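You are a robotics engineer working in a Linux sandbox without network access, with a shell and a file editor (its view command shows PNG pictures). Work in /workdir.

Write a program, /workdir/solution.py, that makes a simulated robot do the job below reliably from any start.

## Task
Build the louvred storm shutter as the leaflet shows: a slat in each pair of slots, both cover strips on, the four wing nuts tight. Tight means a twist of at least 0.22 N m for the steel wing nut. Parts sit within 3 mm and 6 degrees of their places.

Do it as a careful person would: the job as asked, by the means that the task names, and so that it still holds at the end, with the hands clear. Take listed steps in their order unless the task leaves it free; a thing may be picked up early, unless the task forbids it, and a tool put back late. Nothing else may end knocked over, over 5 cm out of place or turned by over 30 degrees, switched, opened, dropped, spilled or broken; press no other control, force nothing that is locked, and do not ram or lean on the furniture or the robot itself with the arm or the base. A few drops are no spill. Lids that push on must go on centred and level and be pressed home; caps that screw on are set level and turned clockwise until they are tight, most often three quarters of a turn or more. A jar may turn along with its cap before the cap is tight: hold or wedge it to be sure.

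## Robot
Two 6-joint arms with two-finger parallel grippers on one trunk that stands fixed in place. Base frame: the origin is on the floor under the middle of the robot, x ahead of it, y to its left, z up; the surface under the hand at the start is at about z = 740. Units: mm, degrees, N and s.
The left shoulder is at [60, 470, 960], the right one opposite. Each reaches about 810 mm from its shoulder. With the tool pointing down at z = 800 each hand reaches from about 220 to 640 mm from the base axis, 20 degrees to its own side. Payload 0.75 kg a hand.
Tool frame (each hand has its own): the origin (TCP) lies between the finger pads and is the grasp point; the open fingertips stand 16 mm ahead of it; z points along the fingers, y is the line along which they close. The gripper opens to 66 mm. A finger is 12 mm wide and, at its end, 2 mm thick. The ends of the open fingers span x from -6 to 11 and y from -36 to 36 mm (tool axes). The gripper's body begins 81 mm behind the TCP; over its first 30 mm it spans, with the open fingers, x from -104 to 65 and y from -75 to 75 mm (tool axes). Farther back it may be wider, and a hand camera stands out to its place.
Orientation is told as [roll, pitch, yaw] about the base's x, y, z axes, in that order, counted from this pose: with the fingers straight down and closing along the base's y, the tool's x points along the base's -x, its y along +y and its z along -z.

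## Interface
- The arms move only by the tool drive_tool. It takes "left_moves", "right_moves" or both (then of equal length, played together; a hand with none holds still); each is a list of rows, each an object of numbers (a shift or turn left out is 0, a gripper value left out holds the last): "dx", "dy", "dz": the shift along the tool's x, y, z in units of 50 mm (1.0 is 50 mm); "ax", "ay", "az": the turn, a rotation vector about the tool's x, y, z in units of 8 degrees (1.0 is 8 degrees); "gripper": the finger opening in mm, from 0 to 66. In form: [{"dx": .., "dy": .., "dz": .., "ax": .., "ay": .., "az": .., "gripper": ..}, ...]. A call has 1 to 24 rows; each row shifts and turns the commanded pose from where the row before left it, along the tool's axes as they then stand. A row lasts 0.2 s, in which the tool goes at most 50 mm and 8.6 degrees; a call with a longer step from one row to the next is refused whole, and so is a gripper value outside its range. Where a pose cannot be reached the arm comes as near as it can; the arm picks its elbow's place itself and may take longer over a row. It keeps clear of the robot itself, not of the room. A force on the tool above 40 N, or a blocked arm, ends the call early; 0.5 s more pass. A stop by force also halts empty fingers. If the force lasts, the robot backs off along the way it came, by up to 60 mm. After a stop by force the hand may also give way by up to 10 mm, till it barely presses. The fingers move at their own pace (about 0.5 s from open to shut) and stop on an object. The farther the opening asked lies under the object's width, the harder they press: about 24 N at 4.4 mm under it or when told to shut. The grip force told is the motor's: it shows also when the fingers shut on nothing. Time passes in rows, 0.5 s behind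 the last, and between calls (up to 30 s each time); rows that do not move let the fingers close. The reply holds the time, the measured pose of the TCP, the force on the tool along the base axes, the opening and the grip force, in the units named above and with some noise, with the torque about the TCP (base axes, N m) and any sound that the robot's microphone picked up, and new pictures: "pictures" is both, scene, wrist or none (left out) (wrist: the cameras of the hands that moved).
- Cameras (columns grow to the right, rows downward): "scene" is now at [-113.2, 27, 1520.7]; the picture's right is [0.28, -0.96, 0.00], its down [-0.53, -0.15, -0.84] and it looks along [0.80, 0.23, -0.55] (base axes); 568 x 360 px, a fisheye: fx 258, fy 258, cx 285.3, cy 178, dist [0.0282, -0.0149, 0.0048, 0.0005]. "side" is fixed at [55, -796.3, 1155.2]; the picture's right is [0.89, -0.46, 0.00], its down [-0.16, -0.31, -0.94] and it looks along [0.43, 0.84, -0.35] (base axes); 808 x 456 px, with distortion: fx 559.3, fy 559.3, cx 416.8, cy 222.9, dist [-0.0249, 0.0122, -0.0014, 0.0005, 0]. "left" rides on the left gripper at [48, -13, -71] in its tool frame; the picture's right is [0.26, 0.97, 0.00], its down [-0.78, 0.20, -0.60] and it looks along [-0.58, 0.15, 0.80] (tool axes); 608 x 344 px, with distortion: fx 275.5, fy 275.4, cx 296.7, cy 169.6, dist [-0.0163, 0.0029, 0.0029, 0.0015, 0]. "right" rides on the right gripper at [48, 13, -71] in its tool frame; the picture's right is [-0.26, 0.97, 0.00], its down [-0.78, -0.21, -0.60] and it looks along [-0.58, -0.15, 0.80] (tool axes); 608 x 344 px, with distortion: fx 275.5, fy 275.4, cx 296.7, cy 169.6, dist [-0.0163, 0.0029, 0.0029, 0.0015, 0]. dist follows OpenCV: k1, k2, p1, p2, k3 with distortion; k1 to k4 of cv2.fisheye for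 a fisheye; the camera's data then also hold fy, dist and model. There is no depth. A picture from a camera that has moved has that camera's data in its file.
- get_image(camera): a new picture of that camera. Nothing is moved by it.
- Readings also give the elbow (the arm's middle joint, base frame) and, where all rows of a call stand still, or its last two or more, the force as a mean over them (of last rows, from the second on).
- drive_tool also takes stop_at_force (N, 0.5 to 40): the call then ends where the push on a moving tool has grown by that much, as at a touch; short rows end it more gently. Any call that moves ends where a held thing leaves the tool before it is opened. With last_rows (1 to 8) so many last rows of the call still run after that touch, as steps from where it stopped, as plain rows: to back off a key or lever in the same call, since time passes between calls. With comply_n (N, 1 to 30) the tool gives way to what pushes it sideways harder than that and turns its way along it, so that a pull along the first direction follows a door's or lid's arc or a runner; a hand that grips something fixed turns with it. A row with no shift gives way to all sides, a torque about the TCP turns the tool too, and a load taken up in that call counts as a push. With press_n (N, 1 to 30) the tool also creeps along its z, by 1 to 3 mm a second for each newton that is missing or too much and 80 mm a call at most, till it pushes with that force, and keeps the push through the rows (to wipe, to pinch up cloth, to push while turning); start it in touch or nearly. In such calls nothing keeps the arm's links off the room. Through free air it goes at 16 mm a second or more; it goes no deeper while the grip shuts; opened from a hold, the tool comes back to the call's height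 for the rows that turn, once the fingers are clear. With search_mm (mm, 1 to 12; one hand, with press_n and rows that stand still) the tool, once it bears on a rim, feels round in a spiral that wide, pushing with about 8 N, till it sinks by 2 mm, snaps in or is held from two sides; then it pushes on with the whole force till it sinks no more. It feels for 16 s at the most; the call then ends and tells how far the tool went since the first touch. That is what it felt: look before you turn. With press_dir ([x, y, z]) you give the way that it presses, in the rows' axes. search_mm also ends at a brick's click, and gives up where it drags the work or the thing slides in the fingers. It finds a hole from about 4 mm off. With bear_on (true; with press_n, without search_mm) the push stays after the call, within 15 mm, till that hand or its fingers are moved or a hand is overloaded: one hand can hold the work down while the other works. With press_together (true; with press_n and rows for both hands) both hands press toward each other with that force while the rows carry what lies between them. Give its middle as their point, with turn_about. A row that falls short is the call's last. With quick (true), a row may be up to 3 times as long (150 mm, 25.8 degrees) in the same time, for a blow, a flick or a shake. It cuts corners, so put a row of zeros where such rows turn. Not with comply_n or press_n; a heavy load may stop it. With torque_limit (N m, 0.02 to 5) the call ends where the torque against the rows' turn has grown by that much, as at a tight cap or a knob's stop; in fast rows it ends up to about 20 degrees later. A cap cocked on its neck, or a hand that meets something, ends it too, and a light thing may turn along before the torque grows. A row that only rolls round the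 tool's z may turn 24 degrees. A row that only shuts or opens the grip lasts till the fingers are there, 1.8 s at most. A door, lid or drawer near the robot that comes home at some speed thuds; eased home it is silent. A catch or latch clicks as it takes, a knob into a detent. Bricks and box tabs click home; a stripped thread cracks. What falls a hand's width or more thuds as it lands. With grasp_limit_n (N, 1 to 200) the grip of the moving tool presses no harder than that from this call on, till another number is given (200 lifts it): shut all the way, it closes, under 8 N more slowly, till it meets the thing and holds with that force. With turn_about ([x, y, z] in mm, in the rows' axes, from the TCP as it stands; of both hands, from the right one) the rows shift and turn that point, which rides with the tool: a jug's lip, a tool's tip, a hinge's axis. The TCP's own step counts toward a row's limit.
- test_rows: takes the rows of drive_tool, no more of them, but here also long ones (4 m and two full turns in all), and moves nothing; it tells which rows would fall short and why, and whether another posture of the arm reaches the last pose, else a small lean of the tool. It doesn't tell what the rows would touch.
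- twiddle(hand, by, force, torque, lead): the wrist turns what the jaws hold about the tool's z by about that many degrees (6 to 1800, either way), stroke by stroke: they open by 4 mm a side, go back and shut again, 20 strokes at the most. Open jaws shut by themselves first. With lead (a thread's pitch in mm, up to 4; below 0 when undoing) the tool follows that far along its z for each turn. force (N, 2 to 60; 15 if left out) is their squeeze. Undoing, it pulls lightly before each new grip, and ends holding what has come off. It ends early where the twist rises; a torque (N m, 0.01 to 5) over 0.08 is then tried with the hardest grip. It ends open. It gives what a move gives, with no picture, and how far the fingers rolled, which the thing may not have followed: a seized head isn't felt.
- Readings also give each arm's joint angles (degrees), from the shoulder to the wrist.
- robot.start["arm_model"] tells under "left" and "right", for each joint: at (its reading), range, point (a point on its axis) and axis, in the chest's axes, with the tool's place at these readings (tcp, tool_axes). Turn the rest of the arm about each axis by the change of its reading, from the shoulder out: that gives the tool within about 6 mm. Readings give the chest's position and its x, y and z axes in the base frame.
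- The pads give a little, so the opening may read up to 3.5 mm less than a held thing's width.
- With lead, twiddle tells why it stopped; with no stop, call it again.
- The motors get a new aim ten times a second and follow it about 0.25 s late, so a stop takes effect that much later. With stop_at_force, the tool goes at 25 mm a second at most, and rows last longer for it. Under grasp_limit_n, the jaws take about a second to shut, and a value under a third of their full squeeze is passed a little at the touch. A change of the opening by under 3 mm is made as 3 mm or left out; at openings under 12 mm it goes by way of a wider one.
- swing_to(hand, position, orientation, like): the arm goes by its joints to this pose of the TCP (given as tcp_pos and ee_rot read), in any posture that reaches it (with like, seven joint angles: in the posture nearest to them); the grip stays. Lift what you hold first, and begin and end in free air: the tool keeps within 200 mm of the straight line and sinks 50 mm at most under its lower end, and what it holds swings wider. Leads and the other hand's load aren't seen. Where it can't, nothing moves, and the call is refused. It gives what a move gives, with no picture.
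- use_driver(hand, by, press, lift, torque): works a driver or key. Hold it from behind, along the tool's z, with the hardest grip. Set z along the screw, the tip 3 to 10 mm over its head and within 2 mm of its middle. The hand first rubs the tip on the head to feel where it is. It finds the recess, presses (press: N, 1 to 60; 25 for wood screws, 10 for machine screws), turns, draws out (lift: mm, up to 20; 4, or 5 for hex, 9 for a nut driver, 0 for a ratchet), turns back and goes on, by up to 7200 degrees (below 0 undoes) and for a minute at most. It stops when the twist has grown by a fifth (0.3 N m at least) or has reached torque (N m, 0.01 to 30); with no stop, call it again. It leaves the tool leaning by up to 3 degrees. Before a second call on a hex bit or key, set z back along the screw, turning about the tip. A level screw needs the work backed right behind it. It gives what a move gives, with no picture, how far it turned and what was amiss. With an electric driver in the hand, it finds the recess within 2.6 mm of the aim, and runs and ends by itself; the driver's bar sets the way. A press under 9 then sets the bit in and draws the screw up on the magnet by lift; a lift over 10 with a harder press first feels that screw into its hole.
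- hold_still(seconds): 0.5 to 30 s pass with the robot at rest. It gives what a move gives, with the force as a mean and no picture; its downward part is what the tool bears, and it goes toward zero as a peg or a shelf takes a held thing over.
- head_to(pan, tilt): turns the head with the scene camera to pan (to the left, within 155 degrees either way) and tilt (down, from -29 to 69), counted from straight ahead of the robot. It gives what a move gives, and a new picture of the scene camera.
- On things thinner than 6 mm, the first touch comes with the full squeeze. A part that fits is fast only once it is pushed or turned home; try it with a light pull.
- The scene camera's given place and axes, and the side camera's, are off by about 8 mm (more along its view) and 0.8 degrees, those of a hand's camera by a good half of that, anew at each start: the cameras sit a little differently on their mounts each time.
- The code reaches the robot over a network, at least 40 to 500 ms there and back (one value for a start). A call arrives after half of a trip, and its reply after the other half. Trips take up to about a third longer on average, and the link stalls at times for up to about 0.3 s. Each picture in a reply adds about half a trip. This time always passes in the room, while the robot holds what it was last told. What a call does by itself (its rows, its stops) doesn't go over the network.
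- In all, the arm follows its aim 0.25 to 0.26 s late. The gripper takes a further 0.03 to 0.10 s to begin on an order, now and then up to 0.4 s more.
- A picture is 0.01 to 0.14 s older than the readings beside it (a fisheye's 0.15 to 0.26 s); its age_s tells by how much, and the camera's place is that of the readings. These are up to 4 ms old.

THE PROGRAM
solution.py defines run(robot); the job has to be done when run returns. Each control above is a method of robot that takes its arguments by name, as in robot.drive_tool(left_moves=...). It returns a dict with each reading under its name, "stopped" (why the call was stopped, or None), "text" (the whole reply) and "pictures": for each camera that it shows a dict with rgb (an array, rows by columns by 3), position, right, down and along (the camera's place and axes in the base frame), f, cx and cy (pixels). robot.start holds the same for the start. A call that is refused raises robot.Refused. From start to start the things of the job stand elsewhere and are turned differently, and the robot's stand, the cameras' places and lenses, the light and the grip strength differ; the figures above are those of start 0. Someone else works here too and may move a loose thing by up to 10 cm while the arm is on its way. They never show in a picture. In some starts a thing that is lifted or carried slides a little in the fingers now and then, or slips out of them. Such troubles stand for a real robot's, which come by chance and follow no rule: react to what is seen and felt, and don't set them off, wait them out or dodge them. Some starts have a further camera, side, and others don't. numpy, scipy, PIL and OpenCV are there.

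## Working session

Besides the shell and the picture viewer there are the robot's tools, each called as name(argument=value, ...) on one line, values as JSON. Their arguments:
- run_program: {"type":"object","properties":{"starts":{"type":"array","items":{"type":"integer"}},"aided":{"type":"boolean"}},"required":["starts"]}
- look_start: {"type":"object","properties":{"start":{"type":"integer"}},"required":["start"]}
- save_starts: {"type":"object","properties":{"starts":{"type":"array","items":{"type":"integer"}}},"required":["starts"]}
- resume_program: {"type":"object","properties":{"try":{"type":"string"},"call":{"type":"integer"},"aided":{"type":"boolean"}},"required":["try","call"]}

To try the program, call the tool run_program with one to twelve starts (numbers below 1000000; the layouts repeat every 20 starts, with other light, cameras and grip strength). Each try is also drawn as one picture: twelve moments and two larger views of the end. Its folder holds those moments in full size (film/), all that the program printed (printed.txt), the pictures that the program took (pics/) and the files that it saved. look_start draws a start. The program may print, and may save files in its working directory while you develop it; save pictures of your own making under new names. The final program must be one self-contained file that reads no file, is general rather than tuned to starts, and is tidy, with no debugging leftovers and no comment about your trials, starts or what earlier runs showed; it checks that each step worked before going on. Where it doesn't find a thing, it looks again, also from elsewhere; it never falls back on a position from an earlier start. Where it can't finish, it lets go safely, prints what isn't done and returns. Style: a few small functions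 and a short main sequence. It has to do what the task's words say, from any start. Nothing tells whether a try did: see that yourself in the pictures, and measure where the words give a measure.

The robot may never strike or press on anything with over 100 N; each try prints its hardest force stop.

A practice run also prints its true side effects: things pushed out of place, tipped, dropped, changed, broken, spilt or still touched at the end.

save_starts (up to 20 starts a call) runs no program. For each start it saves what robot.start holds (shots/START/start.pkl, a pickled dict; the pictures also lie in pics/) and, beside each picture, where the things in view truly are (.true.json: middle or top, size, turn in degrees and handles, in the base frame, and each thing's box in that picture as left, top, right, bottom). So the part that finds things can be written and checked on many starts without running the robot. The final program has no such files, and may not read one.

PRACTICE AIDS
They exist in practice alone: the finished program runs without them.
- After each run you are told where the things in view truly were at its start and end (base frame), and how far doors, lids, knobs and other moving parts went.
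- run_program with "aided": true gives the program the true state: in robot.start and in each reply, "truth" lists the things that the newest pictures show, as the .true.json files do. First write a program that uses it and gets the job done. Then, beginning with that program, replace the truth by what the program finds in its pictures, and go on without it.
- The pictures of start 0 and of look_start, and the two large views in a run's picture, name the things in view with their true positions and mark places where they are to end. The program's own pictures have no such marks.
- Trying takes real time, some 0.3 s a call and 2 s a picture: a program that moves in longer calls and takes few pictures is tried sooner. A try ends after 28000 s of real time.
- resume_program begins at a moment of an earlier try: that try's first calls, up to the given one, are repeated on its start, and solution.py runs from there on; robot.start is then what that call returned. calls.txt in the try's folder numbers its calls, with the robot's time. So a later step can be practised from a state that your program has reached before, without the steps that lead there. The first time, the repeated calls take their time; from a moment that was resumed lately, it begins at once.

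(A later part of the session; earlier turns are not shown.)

```bash
cd /workdir; cat src/d_arm.py src/f_bench.py
```

```text
# ---------------------------------------------------------------- the arms

UPPER_ARM, UPPER_ARM_SET, FOREARM, HAND = 305.85, 11.22, 300.05, 199.7
LOWEST, HIGHEST = np.array([-120, -60, 23, -150, 16, -172]), np.array([120, 69.5, 165, 150, 121, 172])
HAND_BODY = [((-22, -76, -102), (22, 76, -72)), ((20, -25, -94), (66, 25, -66)),
             ((-110, -24, -155), (-30, 24, -92)), ((-38, -32, -230), (25, 32, -100))]
BODY_POINTS = cloud(HAND_BODY)
FOREARM_BOX = ((-35, -35, -FOREARM), (35, 35, 20))
STAND = [((-300, -480, -220), (132, 480, -122)), ((-80, -80, -122), (80, 80, 60)),
         ((-300, 300, -122), (30, 640, 800)), ((-300, -640, -122), (30, -300, 800))]
FINGERTIP = DOWN @ shift(-3.5, 0, -16)
CRUISE = 100


def finger_boxes(opening, solid=True):
    """The tapering fingers as a stack of boxes, or as the cross-sections at which these begin."""
    depths, boxes = (16, 16, 12, 8, 4, 0, -5, -12, -25, -40, -72), []
    for front, back in zip(depths, depths[1:]):
        low, high, thick = (np.interp(-back, (-16, 12, 40, 72), v) for v in ((-1.5, -12, -23, -33), (8.5, 16, 24, 33), (2, 15, 27, 27)))
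        boxes += [((low, y, back), (high, y + thick, front if solid else back)) for y in (opening / 2, -opening / 2 - thick)]
    return boxes


@functools.lru_cache(None)
def finger_points(opening):
    return cloud(finger_boxes(opening, False), 12)


def forward(q):
    """The tool's pose, seen from the shoulder, at six joint angles."""
    elbow = turn(q[0] * Z) @ turn((q[1] + UPPER_ARM_SET) * Y) @ shift(z=UPPER_ARM)
    wrist = elbow @ turn((q[2] - UPPER_ARM_SET) * Y) @ shift(z=FOREARM)
    return wrist @ turn(q[3] * Z) @ turn(q[4] * Y) @ turn(q[5] * Z) @ shift(z=HAND)


def inverse(pose):
    """The joint angles, elbow up, for a pose seen from the shoulder; the arm stretches where it is too short."""
    wrist = pose[:3, 3] - HAND * pose[:3, 2]
    d = norm(wrist)
    slope = np.degrees(np.arccos(wrist[2] / d))
    upper = slope - np.degrees(np.arccos(min(1, (UPPER_ARM**2 + d * d - FOREARM**2) / (2 * UPPER_ARM * d))))
    fore = slope + np.degrees(np.arccos(min(1, (FOREARM**2 + d * d - UPPER_ARM**2) / (2 * FOREARM * d))))
    r = (turn(heading(wrist) * Z) @ turn(fore * Y)).T @ pose
    return np.array([heading(wrist), upper - UPPER_ARM_SET, fore - upper + UPPER_ARM_SET,
                     heading(r[:2, 2]), np.degrees(np.arccos(np.clip(r[2, 2], -1, 1))), heading((-r[2, 0], r[2, 1]))])


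def sag(q):
    """How far the arm's weight bends each joint from its command."""
    angles = np.radians([q[1] + UPPER_ARM_SET, q[1] + q[2], q[3], q[4]])
    (upper, fore, roll, pitch), cosine = np.sin(angles), np.cos(angles)
    return np.array([0, 1.06 * upper + 0.52 * fore, 0.7 * fore, -0.45 * roll * pitch * fore,
                     0.4 * (cosine[2] * cosine[3] * fore + pitch * cosine[1]), 0])


def drag(q):
    """How far friction makes each joint trail its command."""
    return np.array([0.33, 0.28 + 0.36 * sag(q)[1], 0.38, 0.17, 0.15, 0.23])


class Arm:
    """One arm, commanded by joint angles. Its true pose is the reading corrected by base, zero and mount."""

    def __init__(self, robot, name):
        self.robot, self.name = robot, name
        self.side = 1 if name == "left" else -1
        self.shoulder = shift(60, 470 * self.side, 960)
        self.base, self.zero = self.shoulder, np.zeros(6)
        self.other, self.load, self.held, self.leaflet = None, None, None, BEHIND_THE_FRAME
        self.read(robot.start)
        self.lens = View(robot.start["pictures"][name], None)
        self.mount = inv(self.shoulder @ forward(self.q)) @ told_pose(self.lens.lens)
        self.command = self.q - sag(self.q)
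        self.rest_posture = np.array([20 * self.side, -25, 105, 0, 95, 0.0])

    def read(self, reply):
        self.reply = reply
        roll, pitch, yaw = reply[self.name + "_ee_rot"]
        told = shift(*reply[self.name + "_tcp_pos"]) @ turn(yaw * Z) @ turn(pitch * Y) @ turn(roll * X) @ DOWN
        self.q = inverse(inv(self.shoulder) @ told)
        self.opening, self.grip_force = reply[self.name + "_opening"], reply[self.name + "_grip_force"]
        self.force = np.array(reply[self.name + "_contact_force"])
        self.torque = reply[self.name + "_moment"][2]
        if self.load:
            self.load.pose = self.pose @ self.held

    def take_in(self, reply):
        """Reads both arms, and notices a part that has left the fingers."""
        for arm in (self, self.other):
            arm.read(reply)
        for arm in (self, self.other):
            if arm.load and arm.opening < 1:
                name, arm.load = arm.load.kind.name, None
                note("DROP", name, arm.name, arm.pose[:3, 3])
                raise Failed(f"the {name} has slipped out of the fingers")

    def pose_at(self, q):
        return self.base @ forward(q + self.zero)

    def joints_for(self, pose):
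        return inverse(inv(self.base) @ pose) - self.zero

    @property
    def pose(self):
        return self.pose_at(self.q)

    def slack(self, pose):
        """The degrees left to the nearest joint limit at this pose; below zero it is out of reach."""
        q = self.joints_for(pose)
        return min((q - LOWEST).min(), (HIGHEST - q).min())

    def send(self, commands, gripper=None, **options):
        """Plays joint commands, one to a row. A torque_limit ends them early, and so does a nut that turns in the fingers."""
        poses = [forward(c) for c in [self.command, *commands]]
        steps = [untwist(inv(a) @ b) / np.repeat([50, 8], 3) for a, b in zip(poses, poses[1:])]
        rows = [dict(zip(("dx", "dy", "dz", "ax", "ay", "az"), step.tolist())) for step in steps]
        if gripper is not None:
            rows[0]["gripper"] = float(gripper)
        for i in range(0, len(rows), 24):
            reply = self.robot.drive_tool(**{self.name + "_moves": rows[i:i + 24]}, **options)
            trouble = reply["stopped"] or ("as far as the arm can" in reply["text"] and "it cannot go on")
            self.read(reply)
            self.command = self.q - sag(self.q) if trouble else commands[:i + 24][-1]
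            self.take_in(reply)
            if trouble and not self.load and ("torque" in trouble or "held thing" in trouble):
                return
            if trouble:
                note("SHORT", self.name, self.reply["text"][self.reply["text"].find("as far as") - 60:][:200])
                raise Failed(f"the {self.name} arm is stopped: {trouble}")

    def follow(self, path, **options):
        """Runs through joint angles, each commanded ahead by the sag and the friction that it will meet."""
        rows, before, last = [], self.q, self.command
        for q in np.clip(path, LOWEST - 2, HIGHEST + 2):
            command = q - sag(q) + drag(q) * np.tanh((q - before) / 0.05)
            for count in itertools.count(1):
                part = np.linspace(last, command, count + 1)
                steps = np.array([untwist(inv(forward(a)) @ forward(b)) for a, b in zip(part, part[1:])])
                if norm(steps[:, :3], axis=1).max() < 48 and norm(steps[:, 3:], axis=1).max() < 8.4:
                    break
            rows, before, last = [*rows, *part[1:]], q, command
        self.send(rows, **options)

    def line(self, *poses, step=10):
        """Goes straight from pose to pose, by step mm a row."""
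        path = []
        for start, end in zip([self.pose, *poses], poses):
            way = untwist(inv(start) @ end)
            count = int(max(norm(way[:3]) / step, norm(way[3:]) / min(step, 8))) + 1
            path += [self.joints_for(between(start, end, (i + 1) / count)) for i in range(count)]
        self.follow(path)

    def miss(self, pose, points, ahead=np.zeros(3)):
        """How far these points of the tool are from where they would be at a pose; the way ahead counts less."""
        errors = apply(self.pose, points) - apply(pose, points)
        return norm(errors - 0.7 * np.outer(errors @ ahead, ahead), axis=1).max()

    def settle(self, pose, tolerance, points=((0, 0, 12),), ahead=np.zeros(3), tries=14):
        """Nudges each joint across its friction until these points of the tool are within tolerance."""
        target, boost = self.joints_for(pose), np.zeros(6)
        for _ in range(tries):
            if self.miss(pose, points, ahead) < tolerance:
                return True
            before, error = self.q, target - self.q
            way, active = np.sign(error), abs(error) > [0.06, 0.06, 0.1, 0.15, 0.15, 0.15]
            self.send([np.where(active, target + (drag(target) + boost) * way, before) - sag(target)])
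            moved = active & ((self.q - before) * way > 0.1)
            self.command = self.command + 0.5 * moved * (self.q - sag(target) + drag(target) * way - self.command)
            boost = np.where(active & ~moved, boost + 0.1, 0)
        return self.miss(pose, points, ahead) < tolerance

    def grip(self, opening, **options):
        self.send([self.command] * 2, gripper=opening, **options)
        return self.opening

    def open(self):
        if self.opening < 60:
            self.grip(66)

    def rest(self):
        self.take_in(self.robot.hold_still(seconds=0.5))

    def look(self):
        self.rest()
        view = View(self.robot.get_image(camera=self.name)["pictures"][self.name], self.pose @ self.mount)
        view.covered &= cv2.dilate(view.outline([(self.pose, finger_boxes(self.opening)), *self.other.shape()]), np.ones((17, 17)))
        return view

    def forearm(self, q):
        return self.pose_at(q) @ inv(turn(q[3] * Z) @ turn(q[4] * Y) @ turn(q[5] * Z) @ shift(z=HAND))

    def forearm_points(self, q):
        return apply(self.forearm(q), cloud([FOREARM_BOX], 70))

    def shape(self):
        """The hand and the forearm as they stand."""
        return [(self.pose, HAND_BODY + finger_boxes(self.opening)), (self.forearm(self.q), [FOREARM_BOX])]

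    def points(self, pose):
        """Points of the hand, and of what it holds, with the tool at this pose."""
        load = [apply(self.held, self.load.kind.cloud)] if self.load else []
        return apply(pose, np.concatenate([BODY_POINTS, finger_points(round(self.opening)), *load]))

    def tall_things(self):
        load = [(self.other.load.pose, self.other.load.kind.boxes)] if self.other.load else []
        return [self.leaflet, (self.base, STAND), (self.other.base, STAND), *self.other.shape(), *load]

    def room(self, q, things):
        """The arm's distance from these things in this posture; none unless it is above all that lies on the table."""
        points = self.points(self.pose_at(q))
        return gap(np.r_[points, self.forearm_points(q)], things) if points[:, 2].min() > CRUISE - 10 else 0

    def raised(self, pose):
        """The posture at, or straight above, this pose in which the hand may travel."""
        rise = max(0, CRUISE - self.points(pose)[:, 2].min())
        return self.joints_for(shift(z=rise) @ pose).clip(LOWEST, HIGHEST)

    def route(self, start, goal):
        """Postures by way of which the hand gets freely from one to the other."""
        things, random = self.tall_things(), np.random.default_rng(0)
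        least = np.clip(min(self.room(start, things), self.room(goal, things)) - 1, 3, 18)
        for trial in range(300):
            vias = [start + (goal - start) * part for part in np.sort(random.uniform(0, 1, min(trial, 1 + trial % 2)))]
            vias = [(q + min(1, trial / 30) * random.normal((0, -15, -5, 0, 0, 0), (12, 10, 15, 15, 15, 5)) - (0, 6, 0, 0, 0, 0)).clip(LOWEST, HIGHEST) for q in vias]
            legs = [np.linspace(a, b, int(abs(b - a).max() / 3) + 3)[1:] for a, b in zip([start, *vias], [*vias, goal])]
            if all(self.room(q, things) > (18 if trial < 100 else least) for q in random.permutation(np.concatenate(legs)[:-1])):
                return [*vias, goal]
        raise Failed(f"the {self.name} arm finds no free way")

    def travel(self, pose):
        """Goes up, over and down to a pose; an empty other hand gets out of the way first."""
        if not self.other.load and pose is not None:
            self.other.park()
        if not self.load and self.grip_force > 5 and self.opening > 1:
            self.grip(min(66, self.opening + 12))
        start = self.raised(self.pose)
        if abs(start - self.q).max() > 1:
            self.line(self.pose_at(start), step=15)
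        for q in self.route(start, self.rest_posture if pose is None else self.raised(pose)):
            self.follow([q])
        if pose is not None and self.points(pose)[:, 2].min() < CRUISE:
            self.line(pose, step=15)

    def park(self):
        if abs(self.q - self.rest_posture).max() > 5:
            self.travel(None)


# ---------------------------------------------------------------- the kinds of part, and the ways to hold them


class Grip:
    """The tool's pose on a part, which it reaches along the part's z, and the width that the fingers meet.
    Where the shutting fingers turn the part, hold is the pose that results."""

    def __init__(self, pose, width, spare, cost, hold=None):
        self.pose, self.width, self.opening, self.cost = pose, width, width + spare, cost
        self.hold = pose if hold is None else hold


class Kind(Model):
    """A kind of part; each of its rests is a pose in which it may lie, with the height at which it shows."""

    def __init__(self, name, edges, boxes, colour, grips, rests, **looks):
        super().__init__(edges, boxes, colour, **looks)
        self.name, self.rests, self.cloud, self.length = name, rests, cloud(boxes), np.ptp(self.points[:, 0])
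        roomy = [grip for grip in grips if gap(apply(grip.pose, BODY_POINTS), [(np.eye(4), boxes)]) > 6]
        self.grips = sorted(roomy, key=lambda grip: grip.cost)

    def apart(self, pose, other):
        return norm(apply(pose, self.cloud) - apply(other, self.cloud), axis=1).max()


def leaning_grips(place, offsets, leans, width, spare, cost=0):
    """Grips whose fingertips end at the level of place, moved along its x and leaning about its y."""
    return [Grip(place @ shift(offset, 0, 5 * abs(np.sin(np.radians(lean)))) @ turn(flip * Z) @ turn(lean * Y) @ FINGERTIP, width, spare,
                 cost + abs(offset) / 25 + abs(lean) / 12 + (lean < 0))
            for offset in offsets for lean in leans for flip in (0, 180)]


def wing_grips():
    """Grips on the faces of one wing. Those that are skewed or lean over the barrel serve to fetch a nut from an awkward place."""
    grips = []
    for wing, lean, flip in itertools.product((0, 180), range(-35, 50, 7), (0, 180)):
        inner_corner = shift(-2.5, 0, 9) if lean < 0 else shift(-3 - lean / 21, 0, 3 + lean / 6.3)
        place, tool = turn(wing * Z) @ shift(15), inner_corner @ turn(lean * Y) @ shift(5) @ turn(flip * Z) @ FINGERTIP
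        for skew in both_ways(16, 32):
            cost = abs(lean) / 12 + 12 * (lean < 0) + (skew and 10 + abs(skew) / 10)
            grips.append(Grip(place @ turn(skew * Z) @ tool, 3.5, 10 + abs(skew) / 7, cost, place @ tool))
    return grips


def both_ways(*values):
    return [0, *values, *(-value for value in values)]


SLAT_BOX = ((-98.8, -3.5, -24), (98.8, 3.5, 24))
SLAT = Kind("slat", box_edges(*SLAT_BOX), [SLAT_BOX], WHITE,
            leaning_grips(shift(z=7), both_ways(20, 40, 60, 75), both_ways(10, 20, 30, 38), 7, 10), [(shift(z=32), 56)], step=3, radius=1.6)
STRIP = Kind("cover strip", strip_edges(), [((-184, -18, 0), (184, 18, 12))], YELLOW,
             leaning_grips(shift(z=2.5), both_ways(25, 50, 75), both_ways(12, 24, 33, 41), 36, 12), [(shift(), 12)])
NUT = Kind("wing nut", nut_edges(), NUT_BOXES, STEEL,
           wing_grips() + leaning_grips(turn(90 * Z) @ shift(z=7), [0], both_ways(14, 28, 42), 38, 12, 14), [(shift(), 13)], step=2, shine=0.6)
COUNTS = {SLAT: 8, STRIP: 2, NUT: 4}


class Part:
    def __init__(self, kind, pose):
        self.kind, self.pose = kind, pose


# ---------------------------------------------------------------- the bench


def stencil(kind, rest, step):
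    """A part seen from above, with a border that counts against it."""
    corners = [apply(rest, box)[:, :2] for box in kind.boxes]
    cells = grid(*np.outer((-1, 1), (np.abs(corners).max((0, 1)) // step + 5) * step), step)
    shape = np.any([((cells >= box.min(0)) & (cells <= box.max(0))).all(1) for box in corners], 0)
    shape = shape.reshape(len(set(cells[:, 0])), -1).astype(np.float32)
    border = cv2.dilate(shape, np.ones((9, 9))) - cv2.dilate(shape, np.ones((3, 3)))
    return shape - border * shape.sum() / border.sum() * (2.5 if kind is NUT else 1)


def colour_of(kind, view):
    """How much each pixel looks like this kind of part."""
    blue, bright = view.against_table()
    grey = (blue > 0.22) & (blue < 1.1)
    looks = {SLAT: grey * np.exp(bright).clip(0, 2.2) / 2, STRIP: blue < -0.45, NUT: grey & (bright > -0.4)}[kind]
    return (looks * (view.covered == 0)).astype(np.float32)


class Bench:
    """The arms, the frame, the loose parts and those that are built in."""

    def __init__(self, robot):
        self.arms = self.left, self.right = Arm(robot, "left"), Arm(robot, "right")
        self.left.other, self.right.other = self.right, self.left
        self.frame, self.loose, self.built = np.eye(4), [], []

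    def things(self, but=None):
        """All that is known to lie on the table."""
        parts = [(part.pose, part.kind.boxes) for part in self.loose if part is not but]
        return parts + [(self.frame @ part.pose, part.kind.boxes) for part in self.built if part is not but] + [(self.frame, FRAME_BARS)]

    def suits(self, arm, pose, opening, but=None):
        """Whether the arm reaches this pose and the hand has room there; the fingertips need less of it."""
        if arm.slack(pose) < 1.5:
            return False
        studs = [((x - 9, y - 9, 0), (x + 9, y + 9, STUD_TOP)) for x, y in STUDS]
        things = self.things(but) + [arm.leaflet, (arm.base, STAND)]
        body, fingers = apply(pose, BODY_POINTS), apply(pose, finger_points(round(opening)))
        return (body[:, 2].min() > 10 and fingers[:, 2].min() > 0.5
                and gap(body, things + [(self.frame, studs)]) > 8 and gap(fingers, things) > 1)

    def screens(self, arm, but=None):
        """What may hide a thing from this hand's camera."""
        return self.things(but) + arm.other.shape()

    def viewpoint(self, arm, part, before, slant):
        """The pose of the tool from which its camera adds most to what the views before tell of a part's pose."""
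        lens, kind, screens, found = arm.lens, part.kind, self.screens(arm, part), []

        def insight(view, seen):
            rows = kind.insight(apply(inv(part.pose), view.pose[:3, 3]))[seen]
            return rows.T @ rows

        def worth(seen):
            return 1 / np.trace(inv(known + insight(lens, seen)))

        known = sum((insight(view, kind.visible(view, part.pose, screens)[0]) for view in before), 1e-6 * np.eye(6))
        for _ in range(20000):
            way, tilt, far, roll, nod, pan = RANDOM.uniform((-180, 0, 130, -180, -22, -15), (180, slant, 260 + kind.length, 180, 8, 15))
            lens.pose = shift(*part.pose[:3, 3]) @ turn(way * Z) @ turn(tilt * Y) @ shift(z=far) @ DOWN @ turn(roll * Z) @ turn((nod, pan, 0))
            tool = lens.pose @ inv(arm.mount)
            if arm.slack(tool) > 4 and all(norm((lens.pose - view.pose)[:3, 3]) > 90 for view in before):
                seen = kind.visible(lens, part.pose)[0] & lens.inside(lens.project(apply(part.pose, kind.points)), 40)
                found.append((worth(seen), 1 - abs(arm.joints_for(tool) - arm.q).max() / 600, seen, tool))
            if len(found) > 400:
                break
        things = self.things() + [(part.pose, kind.boxes), arm.leaflet, (arm.base, STAND)] + (arm.other.shape() if arm.other.load else [])
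        best, choice = 0, None
        for most, ease, seen, tool in sorted(found, key=lambda item: -item[0]):
            points, lens.pose = np.r_[arm.points(tool), arm.forearm_points(arm.joints_for(tool))], tool @ arm.mount
            if most * ease > best and points[:, 2].min() > 40 and gap(points, things) > 45:
                value = ease * worth(seen & kind.visible(lens, part.pose, screens + [(tool, finger_boxes(54))])[0])
                if value > best:
                    best, choice = value, tool
        if choice is None:
            raise Failed(f"the {arm.name} hand finds no place to look from")
        return choice

    def view(self, arm, part, before=(), slant=70):
        arm.open()
        arm.travel(self.viewpoint(arm, part, before, slant))
        return arm.look()

    def follow_frame(self, arm, views):
        """The frame has a little play between its corner blocks; this finds where it now lies."""
        load = [(arm.other.load.pose, arm.other.load.kind.boxes)] if arm.other.load else []
        fit = FRAME.fit(views, shift(*self.frame[:2, 3]) @ turn(heading(self.frame[:2, 0]) * Z), (1, 1, 0.3, 0.05, 0.05, 0.3), (4, 2.5, 2),
                        self.screens(arm) + load)
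        note("frame", untwist(fit.pose), fit.hits, fit.share)
        if fit.share > 0.4:
            self.frame = fit.pose

    def nearer_arm(self, pose):
        return min(self.arms, key=lambda arm: norm(arm.base[:2, 3] - pose[:2, 3]))

    def sweep(self):
        """Pictures of the whole table."""
        views = []
        for arm in self.arms:
            for out, pitch, headings in ((290, 25, range(-62, 39, 25)), (470, 12, range(24, -73, -24))):
                for angle in headings:
                    place = shift(*arm.base[:2, 3], 250) @ turn(angle * arm.side * Z) @ shift(out)
                    arm.travel(place @ turn(pitch * Y) @ DOWN)
                    arm.open()
                    views.append(arm.look())
        return views

    def detect(self, views, kind):
        """The parts of this kind that the pictures show, the surest first."""
        low, high, step = np.array([max(self.left.base[0, 3] + 100, -290), -650]), (400, 630), 2
        colours, found = [colour_of(kind, view) for view in views], []
        taken = self.things() + [self.left.leaflet]
        for rest, height in kind.rests:
            peaks = best_places(mosaic(views, colours, low, high, height, step), stencil(kind, rest, step), range(-90, 90, 15 if kind is NUT else 2))
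            peaks = [(score, shift(*(low + step * cell)) @ turn(yaw * Z) @ rest) for score, cell, yaw in peaks if score > 0.15]
            for score, pose in [peak for peak in peaks if gap(peak[1][None, :3, 3], taken) > 5][:20]:
                near = sorted(views, key=lambda view: (not view.shows(pose[:3, 3]), norm(view.pose[:3, 3] - pose[:3, 3])))[:4]
                fit = kind.fit(near, pose, (9, 9, 0, 0, 0, 8), (5, 3, 2.5, 2), self.things(), about=inv(rest))
                found.append((score * fit.share, fit.pose))
        parts = []
        for sureness, pose in sorted(found, key=lambda item: -item[0]):
            if sureness > 0.22 and all(norm(pose[:3, 3] - part.pose[:3, 3]) > 15 for part in parts):
                parts.append(Part(kind, pose))
        return parts

    def survey(self):
        views, self.loose = self.sweep(), []
        for kind, count in COUNTS.items():
            self.loose += self.detect(views, kind)[:count - sum(part.kind is kind for part in self.built)]
```

```bash
cd /workdir; cat src/g_handling.py; cat dev.py drv_all.py
```

```text
# ---------------------------------------------------------------- taking parts and passing them on
# A path is a list of poses that a part passes through, with a cost; a way is an arm and a grip for a path.

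Path = namedtuple("Path", "poses cost part", defaults=(0, None))
Way = namedtuple("Way", "cost arm grip path")
RELAYS = {STRIP: [shift(x, 0, FRAME_TOP) @ turn(yaw * Z) for x in (-55, -20, 15) for yaw in (90, -90)],
          NUT: [shift(-108, y, STRIP_TOP) @ turn(yaw * Z) for y in (-40, 0, 40) for yaw in range(0, 360, 20)]}


def approach(part, height=60):
    return Path([part.pose @ shift(z=height), part.pose], 0, part)


def ways(bench, paths, options, margin=3, limit=np.inf):
    """The easier ways in which these options, each an arm and a grip, can follow a path; the easiest comes first."""
    found = []
    for path in paths:
        for arm, grip in options:
            if arm.slack(path.poses[-1] @ grip.pose) > margin:
                postures = np.array([arm.joints_for(pose @ grip.pose) for pose in path.poses])
                slack = min((postures - LOWEST).min(), (HIGHEST - postures).min())
                if slack > margin and np.ptp(postures, axis=0).max() < 90:
                    found.append(Way(path.cost + grip.cost + 12 / slack, arm, grip, path))
    for way in sorted(found, key=lambda way: way.cost):
        if way.cost < limit and all(bench.suits(way.arm, pose @ way.grip.pose, way.grip.opening, way.path.part) for pose in way.path.poses):
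            limit = min(limit, way.cost + 4)
            yield way


def all_options(arms, kind):
    return [(arm, grip) for arm in arms for grip in kind.grips]


def options_of(found):
    return list({(way.arm, way.grip): None for way in found})


def present_hold(arm):
    """The grip that the arm has; a nut that has slid far in it is held too loosely to be built in."""
    loose = arm.load.kind is NUT and min(NUT.apart(arm.held, inv(grip.hold)) for grip in NUT.grips) > 7
    return [(arm, Grip(inv(arm.held), arm.opening, 10, 100 * loose))]


def close_on(arm, part, grip):
    """Goes in on a part from above it, shuts the fingers and checks that they hold it."""
    above, goal = part.pose @ shift(z=26) @ grip.pose, part.pose @ grip.pose
    tips = [(3.5, y, 16) for y in (-grip.width / 2, grip.width / 2)]
    arm.grip(grip.opening)
    arm.line(above)
    arm.settle(above, 1.5, tips, part.pose[:3, 2])
    arm.line(part.pose @ shift(z=1) @ grip.pose, step=4)
    note("down", untwist(inv(goal) @ arm.pose), arm.force)
    if arm.miss(goal, tips) < 8:
        arm.settle(goal, 0.9, tips, tries=6)
        off = untwist(inv(goal) @ arm.pose)
        arm.grip(0)
        note("grip", part.kind.name, arm.name, off, arm.opening, arm.grip_force, arm.force)
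        if max(1, grip.width - 4.5) <= arm.opening < grip.width + 2.5:
            arm.load, arm.held = part, inv(grip.hold @ twist(off * (1, 0, 1, 0, 1, 0)))
            return
        arm.grip(max(grip.opening, arm.opening + 6))
    arm.line(part.pose @ shift(z=45) @ grip.pose)
    raise Failed(f"the fingers miss the {part.kind.name}")


def steady(arm, pose, tolerance):
    """Takes the held part straight to a pose, and settles it there."""
    ends = arm.load.kind.cloud[[arm.load.kind.cloud[:, 0].argmin(), arm.load.kind.cloud[:, 0].argmax()]]
    arm.line(pose @ inv(arm.held))
    return arm.settle(pose @ inv(arm.held), tolerance, apply(arm.held, ends), pose[:3, 2])


def let_go(arm, back=45):
    """Opens the fingers a little and draws them off the part, along its z."""
    away = arm.load.pose @ shift(z=back) @ inv(arm.held)
    arm.load = None
    arm.grip(arm.opening + 10)
    arm.line(away)


def pick(bench, way):
    """Has a last look at a loose part, and lifts it."""
    arm, grip, part = way.arm, way.grip, way.path.part
    arm.open()
    arm.travel(way.path.poses[0] @ grip.pose)
    view = arm.look()
    fit = part.kind.fit([view], part.pose, (2, 2, 0, 0, 0, 3), (7, 4, 3, 2.5), bench.things(part))
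    sketch(view, [(part.kind, fit.pose)])
    note("last look", part.kind.name, untwist(inv(part.pose) @ fit.pose), fit.hits, fit.share, fit.overall, "grip", untwist(grip.pose @ inv(FINGERTIP)), way.cost)
    if fit.overall < 0.35:
        raise Failed(f"the {part.kind.name} is no longer where it was")
    part.pose = fit.pose
    close_on(arm, part, grip)
    bench.loose.remove(part)
    under_the_stand = arm.base[0, 3] + STAND[0][1][0] + 25 - apply(part.pose, part.kind.cloud)[:, 0].min()
    arm.line(shift(z=24) @ arm.pose, step=6)
    if under_the_stand > 0:
        arm.line(shift(under_the_stand) @ arm.pose)


def check_hold(bench, arm):
    """Finds, in views of the other hand's camera, how the part lies in the fingers. If it has slid, one more view must agree."""
    part, kind, before, shots = arm.load, arm.load.kind, arm.held, []
    for _ in range(7):
        shots.append((bench.view(arm.other, part, [view for view, _ in shots[-2:]]), arm.pose))
        sketch(shots[-1][0], [(kind, part.pose)])
        views = [view.moved(arm.pose @ inv(then)) for view, then in shots[-3:]]
        if len(views) > 1:
            pads = dict(screens=bench.screens(arm.other), about=inv(before) @ shift(3.5, 0, 8))
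            near = kind.fit(views, part.pose, (2.5, 1.5, 2.5, 1.5, 1.2, 1.2), (8, 5, 3, 2.5, 2), **pads)
            far = kind.search(views, arm.pose @ before, (5, 1.2, 7, 2, 3 + 700 / kind.length, 1.2), 80, reaches=(12, 7, 4, 2.5, 2), **pads)
            fit = near if near.share > 0.55 and near.hits > 0.9 * far.hits else far
            note("hold", kind.name, arm.name, fit is near, untwist(before @ inv(arm.pose @ before) @ fit.pose @ inv(before)), fit.hits, fit.share, fit.overall, "other", near.hits, near.share, far.hits, far.share)
            if fit.share > 0.55:
                part.pose, arm.held = fit.pose, inv(arm.pose) @ fit.pose
                if fit is near:
                    arm.other.park()
                    return [view for view, _ in shots[-3:]]
    raise Failed(f"the {kind.name} is not to be seen in the hand")


def meeting(giver, wanted):
    """A pose for the giver's slat at which the other hand can take its free edge, that edge's side, and the grip."""
    taker, random, found = giver.other, np.random.default_rng(0), []
    plans = [(way.cost, way.grip, taker.joints_for(way.path.poses[0] @ way.grip.pose)) for way in wanted if way.arm is taker]
    plans = plans or [(grip.cost, grip, taker.rest_posture) for grip in SLAT.grips]
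    middle = (giver.base[:3, 3] + taker.base[:3, 3]) / 2
    for trial in range(12000):
        place, (roll, pitch, yaw) = random.uniform((220, -90, -50), (360, 90, 60)), random.uniform((-60, -70, -90), (60, 70, 90))
        tool = shift(*(middle + place)) @ turn(yaw * Z) @ turn(pitch * Y) @ turn((roll - 60 * giver.side) * X) @ turn(trial * 180 * Z) @ DOWN
        pose, (cost, grip, then) = tool @ giver.held, plans[random.integers(min(len(plans), 4 + trial // 300))]
        if giver.slack(tool) < 6 or giver.slack(pose @ shift(z=65) @ inv(giver.held)) < 6:
            continue
        for side in (turn(180 * X), turn(180 * Y)):
            theirs = [pose @ side @ shift(z=back) @ grip.pose for back in (0, 55)]
            if (slack := min(giver.slack(tool), *(taker.slack(p) for p in theirs))) > 6:
                hand = [(tool, HAND_BODY + finger_boxes(20)), (giver.forearm(giver.joints_for(tool)), [FOREARM_BOX])]
                points = np.r_[giver.points(tool), taker.points(theirs[0])]
                if (gap(apply(theirs[0], BODY_POINTS), hand) > 25 and points[:, 2].min() > CRUISE + 5
                        and gap(points, [giver.leaflet, (giver.base, STAND), (taker.base, STAND)]) > 35):
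                    travel = abs(giver.joints_for(tool) - giver.q).max() + abs(taker.joints_for(theirs[0]) - then).max()
                    found.append((cost + 30 / slack + travel / 40, pose, side, grip))
        if len(found) > 40:
            break
    if not found:
        raise Failed("the hands find no place to meet")
    return min(found, key=lambda item: item[0])[1:]


def hand_over(bench, giver, wanted):
    """Passes a slat to the other hand, in a grip for one of the wanted ways if that hand has any."""
    taker, part = giver.other, giver.load
    pose, side, grip = meeting(giver, wanted)
    note("meet", giver.joints_for(pose @ inv(giver.held)).round(), taker.joints_for(pose @ side @ grip.pose).round(), untwist(grip.pose @ inv(FINGERTIP)).round())
    giver.travel(pose @ inv(giver.held))
    giver.settle(pose @ inv(giver.held), 4)
    check_hold(bench, giver)
    taker.travel(part.pose @ side @ shift(z=55) @ grip.pose)
    close_on(taker, Part(SLAT, part.pose @ side), grip)
    let_go(giver, 65)


def relays(bench, kind, wanted):
    """The paths to places from which a part can be taken in a grip for one of the wanted ways."""
    paths = [approach(Part(kind, pose), 40) for pose in RELAYS.get(kind, [])]
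    return [Path(path.poses, way.cost) for path in paths for way in itertools.islice(ways(bench, [path], options_of(wanted)), 1)]


def put_down(bench, arm, paths):
    """Lays the held part at the end of one of the paths."""
    part, way = arm.load, next(ways(bench, paths, present_hold(arm), 1.5), None)
    if way is None:
        raise Failed(f"there is no place to lay the {part.kind.name} for another grip")
    above, place = (bench.frame @ pose for pose in way.path.poses)
    arm.travel(above @ inv(arm.held))
    check_hold(bench, arm)
    steady(arm, place @ shift(z=6), 1.5)
    arm.line(place @ shift(z=-1) @ inv(arm.held), step=3)
    note("laid", untwist(inv(place) @ part.pose), arm.force)
    let_go(arm)
    part.pose[2] = place[2]
    bench.loose.append(part)


def pickings(bench, kind, wanted):
    """Ways to take a loose part: in a grip for a wanted way, else in one that leads to a relay, else in any."""
    sources = [approach(part) for part in bench.loose if part.kind is kind]
    yield from ways(bench, sources, options_of(wanted))
    paths = relays(bench, kind, wanted)
    yield from ways(bench, sources, options_of(way for arm in bench.arms for way in ways(bench, paths, all_options([arm], kind))))
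    yield from ways(bench, sources, all_options(bench.arms, kind))
    raise Failed(f"no {kind.name} is within reach")


def bring(bench, kind, paths):
    """Gets a part into a hand that can take it along one of the paths; returns that way."""
    good = list(ways(bench, paths, all_options(bench.arms, kind)))
    if not good:
        raise Failed(f"no hand reaches the place of the {kind.name}")
    for _ in range(6):
        arm = next((arm for arm in bench.arms if arm.load), None)
        if arm is None:
            pick(bench, next(pickings(bench, kind, good)))
        elif way := next(ways(bench, paths, present_hold(arm), 1.5, good[0].cost + 6), None):
            return way
        elif kind is SLAT:
            hand_over(bench, arm, good)
        else:
            put_down(bench, arm, relays(bench, kind, good))
    raise Failed(f"no grip on the {kind.name} suits its place")


def line_up(bench, kind, paths):
    """Brings a part to the start of one of the paths, with its lie in the fingers measured; returns the arm and the path's poses."""
    for _ in range(3):
        way = bring(bench, kind, paths)
        arm = way.arm
        arm.travel(way.path.poses[0] @ inv(arm.held))
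        arm.settle(way.path.poses[0] @ inv(arm.held), 4)
        bench.follow_frame(arm.other, check_hold(bench, arm))
        if any(ways(bench, [way.path], present_hold(arm), 1, 100)):
            return arm, [bench.frame @ pose for pose in way.path.poses]
    raise Failed(f"the {kind.name} keeps sliding in the fingers")
"""Development helpers: joins the source parts, logs, checkpoints."""
import glob, pickle, sys, os, types, numpy as np
np.set_printoptions(suppress=True, linewidth=170, precision=2)
LOG=[None]; CALLS=[0]
def note(*a):
    s=' '.join(str(np.round(x,2)) if isinstance(x,(float,np.ndarray,np.floating)) else str(x) for x in a)
    if LOG[0]: LOG[0].write(f'[{CALLS[0]}] {s}\n'); LOG[0].flush()
    else: print(s)
def load():
    m=types.ModuleType('core'); m.note=note; m.sketch=sketch; sys.modules['core']=m
    for f in sorted(glob.glob('/workdir/src/*.py')): exec(compile(open(f).read(),f,'exec'),m.__dict__)
    m.View.__getstate__=lambda v:{'lens':v.lens,'pose':v.pose}
    def vcopy(v):
        w=object.__new__(m.View); w.__dict__.update(v.__dict__); return w
    m.View.__copy__=vcopy
    m.View.__setstate__=lambda v,d:v.__init__(d['lens'],d['pose'])
    m.Kind.__getstate__=lambda k:{'name':k.name}
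    return m
class Spy:
    def __init__(s,robot,calls=0):
        s._r=robot; s.start=robot.start; s.Refused=robot.Refused; CALLS[0]=calls; LOG[0]=open('log.txt','w'); s.last=robot.start
    def __getattr__(s,n):
        def f(**k):
            CALLS[0]+=1; r=getattr(s._r,n)(**k)
            if 'left_tcp_pos' in r: s.last=r
            if r.get('stopped'): note('STOP',n,r['stopped'])
            if 'sound' in r or 'heard' in r: note('SOUND',r.get('sound'),r.get('heard'))
            return r
        return f
    def __getstate__(s): return {}
    def __setstate__(s,d): pass
def save(name,obj):
    BENCH[0]=obj
    pickle.dump((CALLS[0],obj),open(name+'.pkl','wb')); note('checkpoint',name,CALLS[0])
def restore(path): return pickle.load(open(path,'rb'))
SK=[0]; BENCH=[None]
def sketch(view,items,zoom=2):
    import cv2,core
    im=cv2.resize(view.lens['rgb'][...,::-1],None,fx=zoom,fy=zoom,interpolation=cv2.INTER_CUBIC)
    for m,P in items:
        seen,pts,_=m.visible(view,P)
        for u in view.project(core.apply(P,pts[seen])): cv2.circle(im,tuple(((u+.5)*zoom).astype(int)),1,(0,0,255),-1)
    SK[0]+=1; cv2.imwrite(f'sk{CALLS[0]:04d}_{SK[0]}.jpg',im)
    if BENCH[0]: pickle.dump((view.lens,view.pose,[P for m,P in items],BENCH[0]),open(f'sk{CALLS[0]:04d}_{SK[0]}.pkl','wb'))
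def relink(b,robot=None):
    import core
    K={k.name:k for k in vars(core).values() if isinstance(k,core.Kind)}
    for a in b.arms:
        a.robot=robot
        if hasattr(a,'bias'): a.command=a.command-a.bias; del a.bias
    for p in b.loose+b.built+[a.load for a in b.arms if a.load]: p.kind=K[p.kind.name]
    return b
def resume(robot,name):
    t=robot.start['time']
    for f in sorted(glob.glob(f'/workdir/runs/*/{name}.pkl'),reverse=True):
        n,b=restore(f)
        if any(abs(a.reply['time']-t)<4 and np.allclose(a.reply['left_tcp_pos'],robot.start['left_tcp_pos'],atol=5) for a in b.arms):
            for a in b.arms:
                if not hasattr(a,'lens'):
                    import core; from t20 import pic; a.lens=core.View(pic(sorted(glob.glob(os.path.dirname(f)+f'/pics/*{a.name}.png'))[0]),None)
            robot=Spy(robot,n); BENCH[0]=b; note('resumed',f); return robot,relink(b,robot),os.path.dirname(f)
    raise SystemExit(f"no checkpoint {t} {robot.start['left_tcp_pos']} {robot.start['right_tcp_pos']}")
def trace():
    import core
    out=open('trace.txt','w'); send=core.Arm.send
    def f(a,commands,gripper=None,**o):
        goal=commands[-1]+core.sag(commands[-1]); r=send(a,commands,gripper,**o); p=a.pose
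        out.write(f"[{CALLS[0]}] {a.name[0]} n{len(commands)} g{gripper} q{np.round(a.q,2)} e{np.round(a.q-goal,2)} p{np.round(p[:3,3],1)} low{a.points(p)[:,2].min():.0f} F{a.force} M{a.reply[a.name+'_moment']} o{a.opening}\n".replace('  ',' ').replace('  ',' ')); out.flush(); return r
    core.Arm.send=f

def _lens_state(v):
    return {k:x for k,x in v.__dict__.items() if k not in ('rgb',)}
import sys,pickle,traceback; sys.path.insert(0,'/workdir')
import dev; from dev import note,sketch
c=dev.load(); from core import *
def run(robot):
    robot=dev.Spy(robot,0); dev.trace(); p0=c.persist; s0=c.Bench.survey; n=[0,0]
    def persist(b,f,p):
        p0(b,f,p); dev.save(f'step{n[0]}',b); n[0]+=1
    def survey(b):
        dev.BENCH[0]=b; dev.save(f'presurvey{n[1]}',b); s0(b); note('found',[sum(p.kind is k for p in b.loose) for k in (SLAT,STRIP,NUT)]); dev.save(f'survey{n[1]}',b); n[1]+=1
    c.persist=persist; c.Bench.survey=survey
    try: c.run(robot)
    except Exception: note(traceback.format_exc()); print('EXCEPTION')
```

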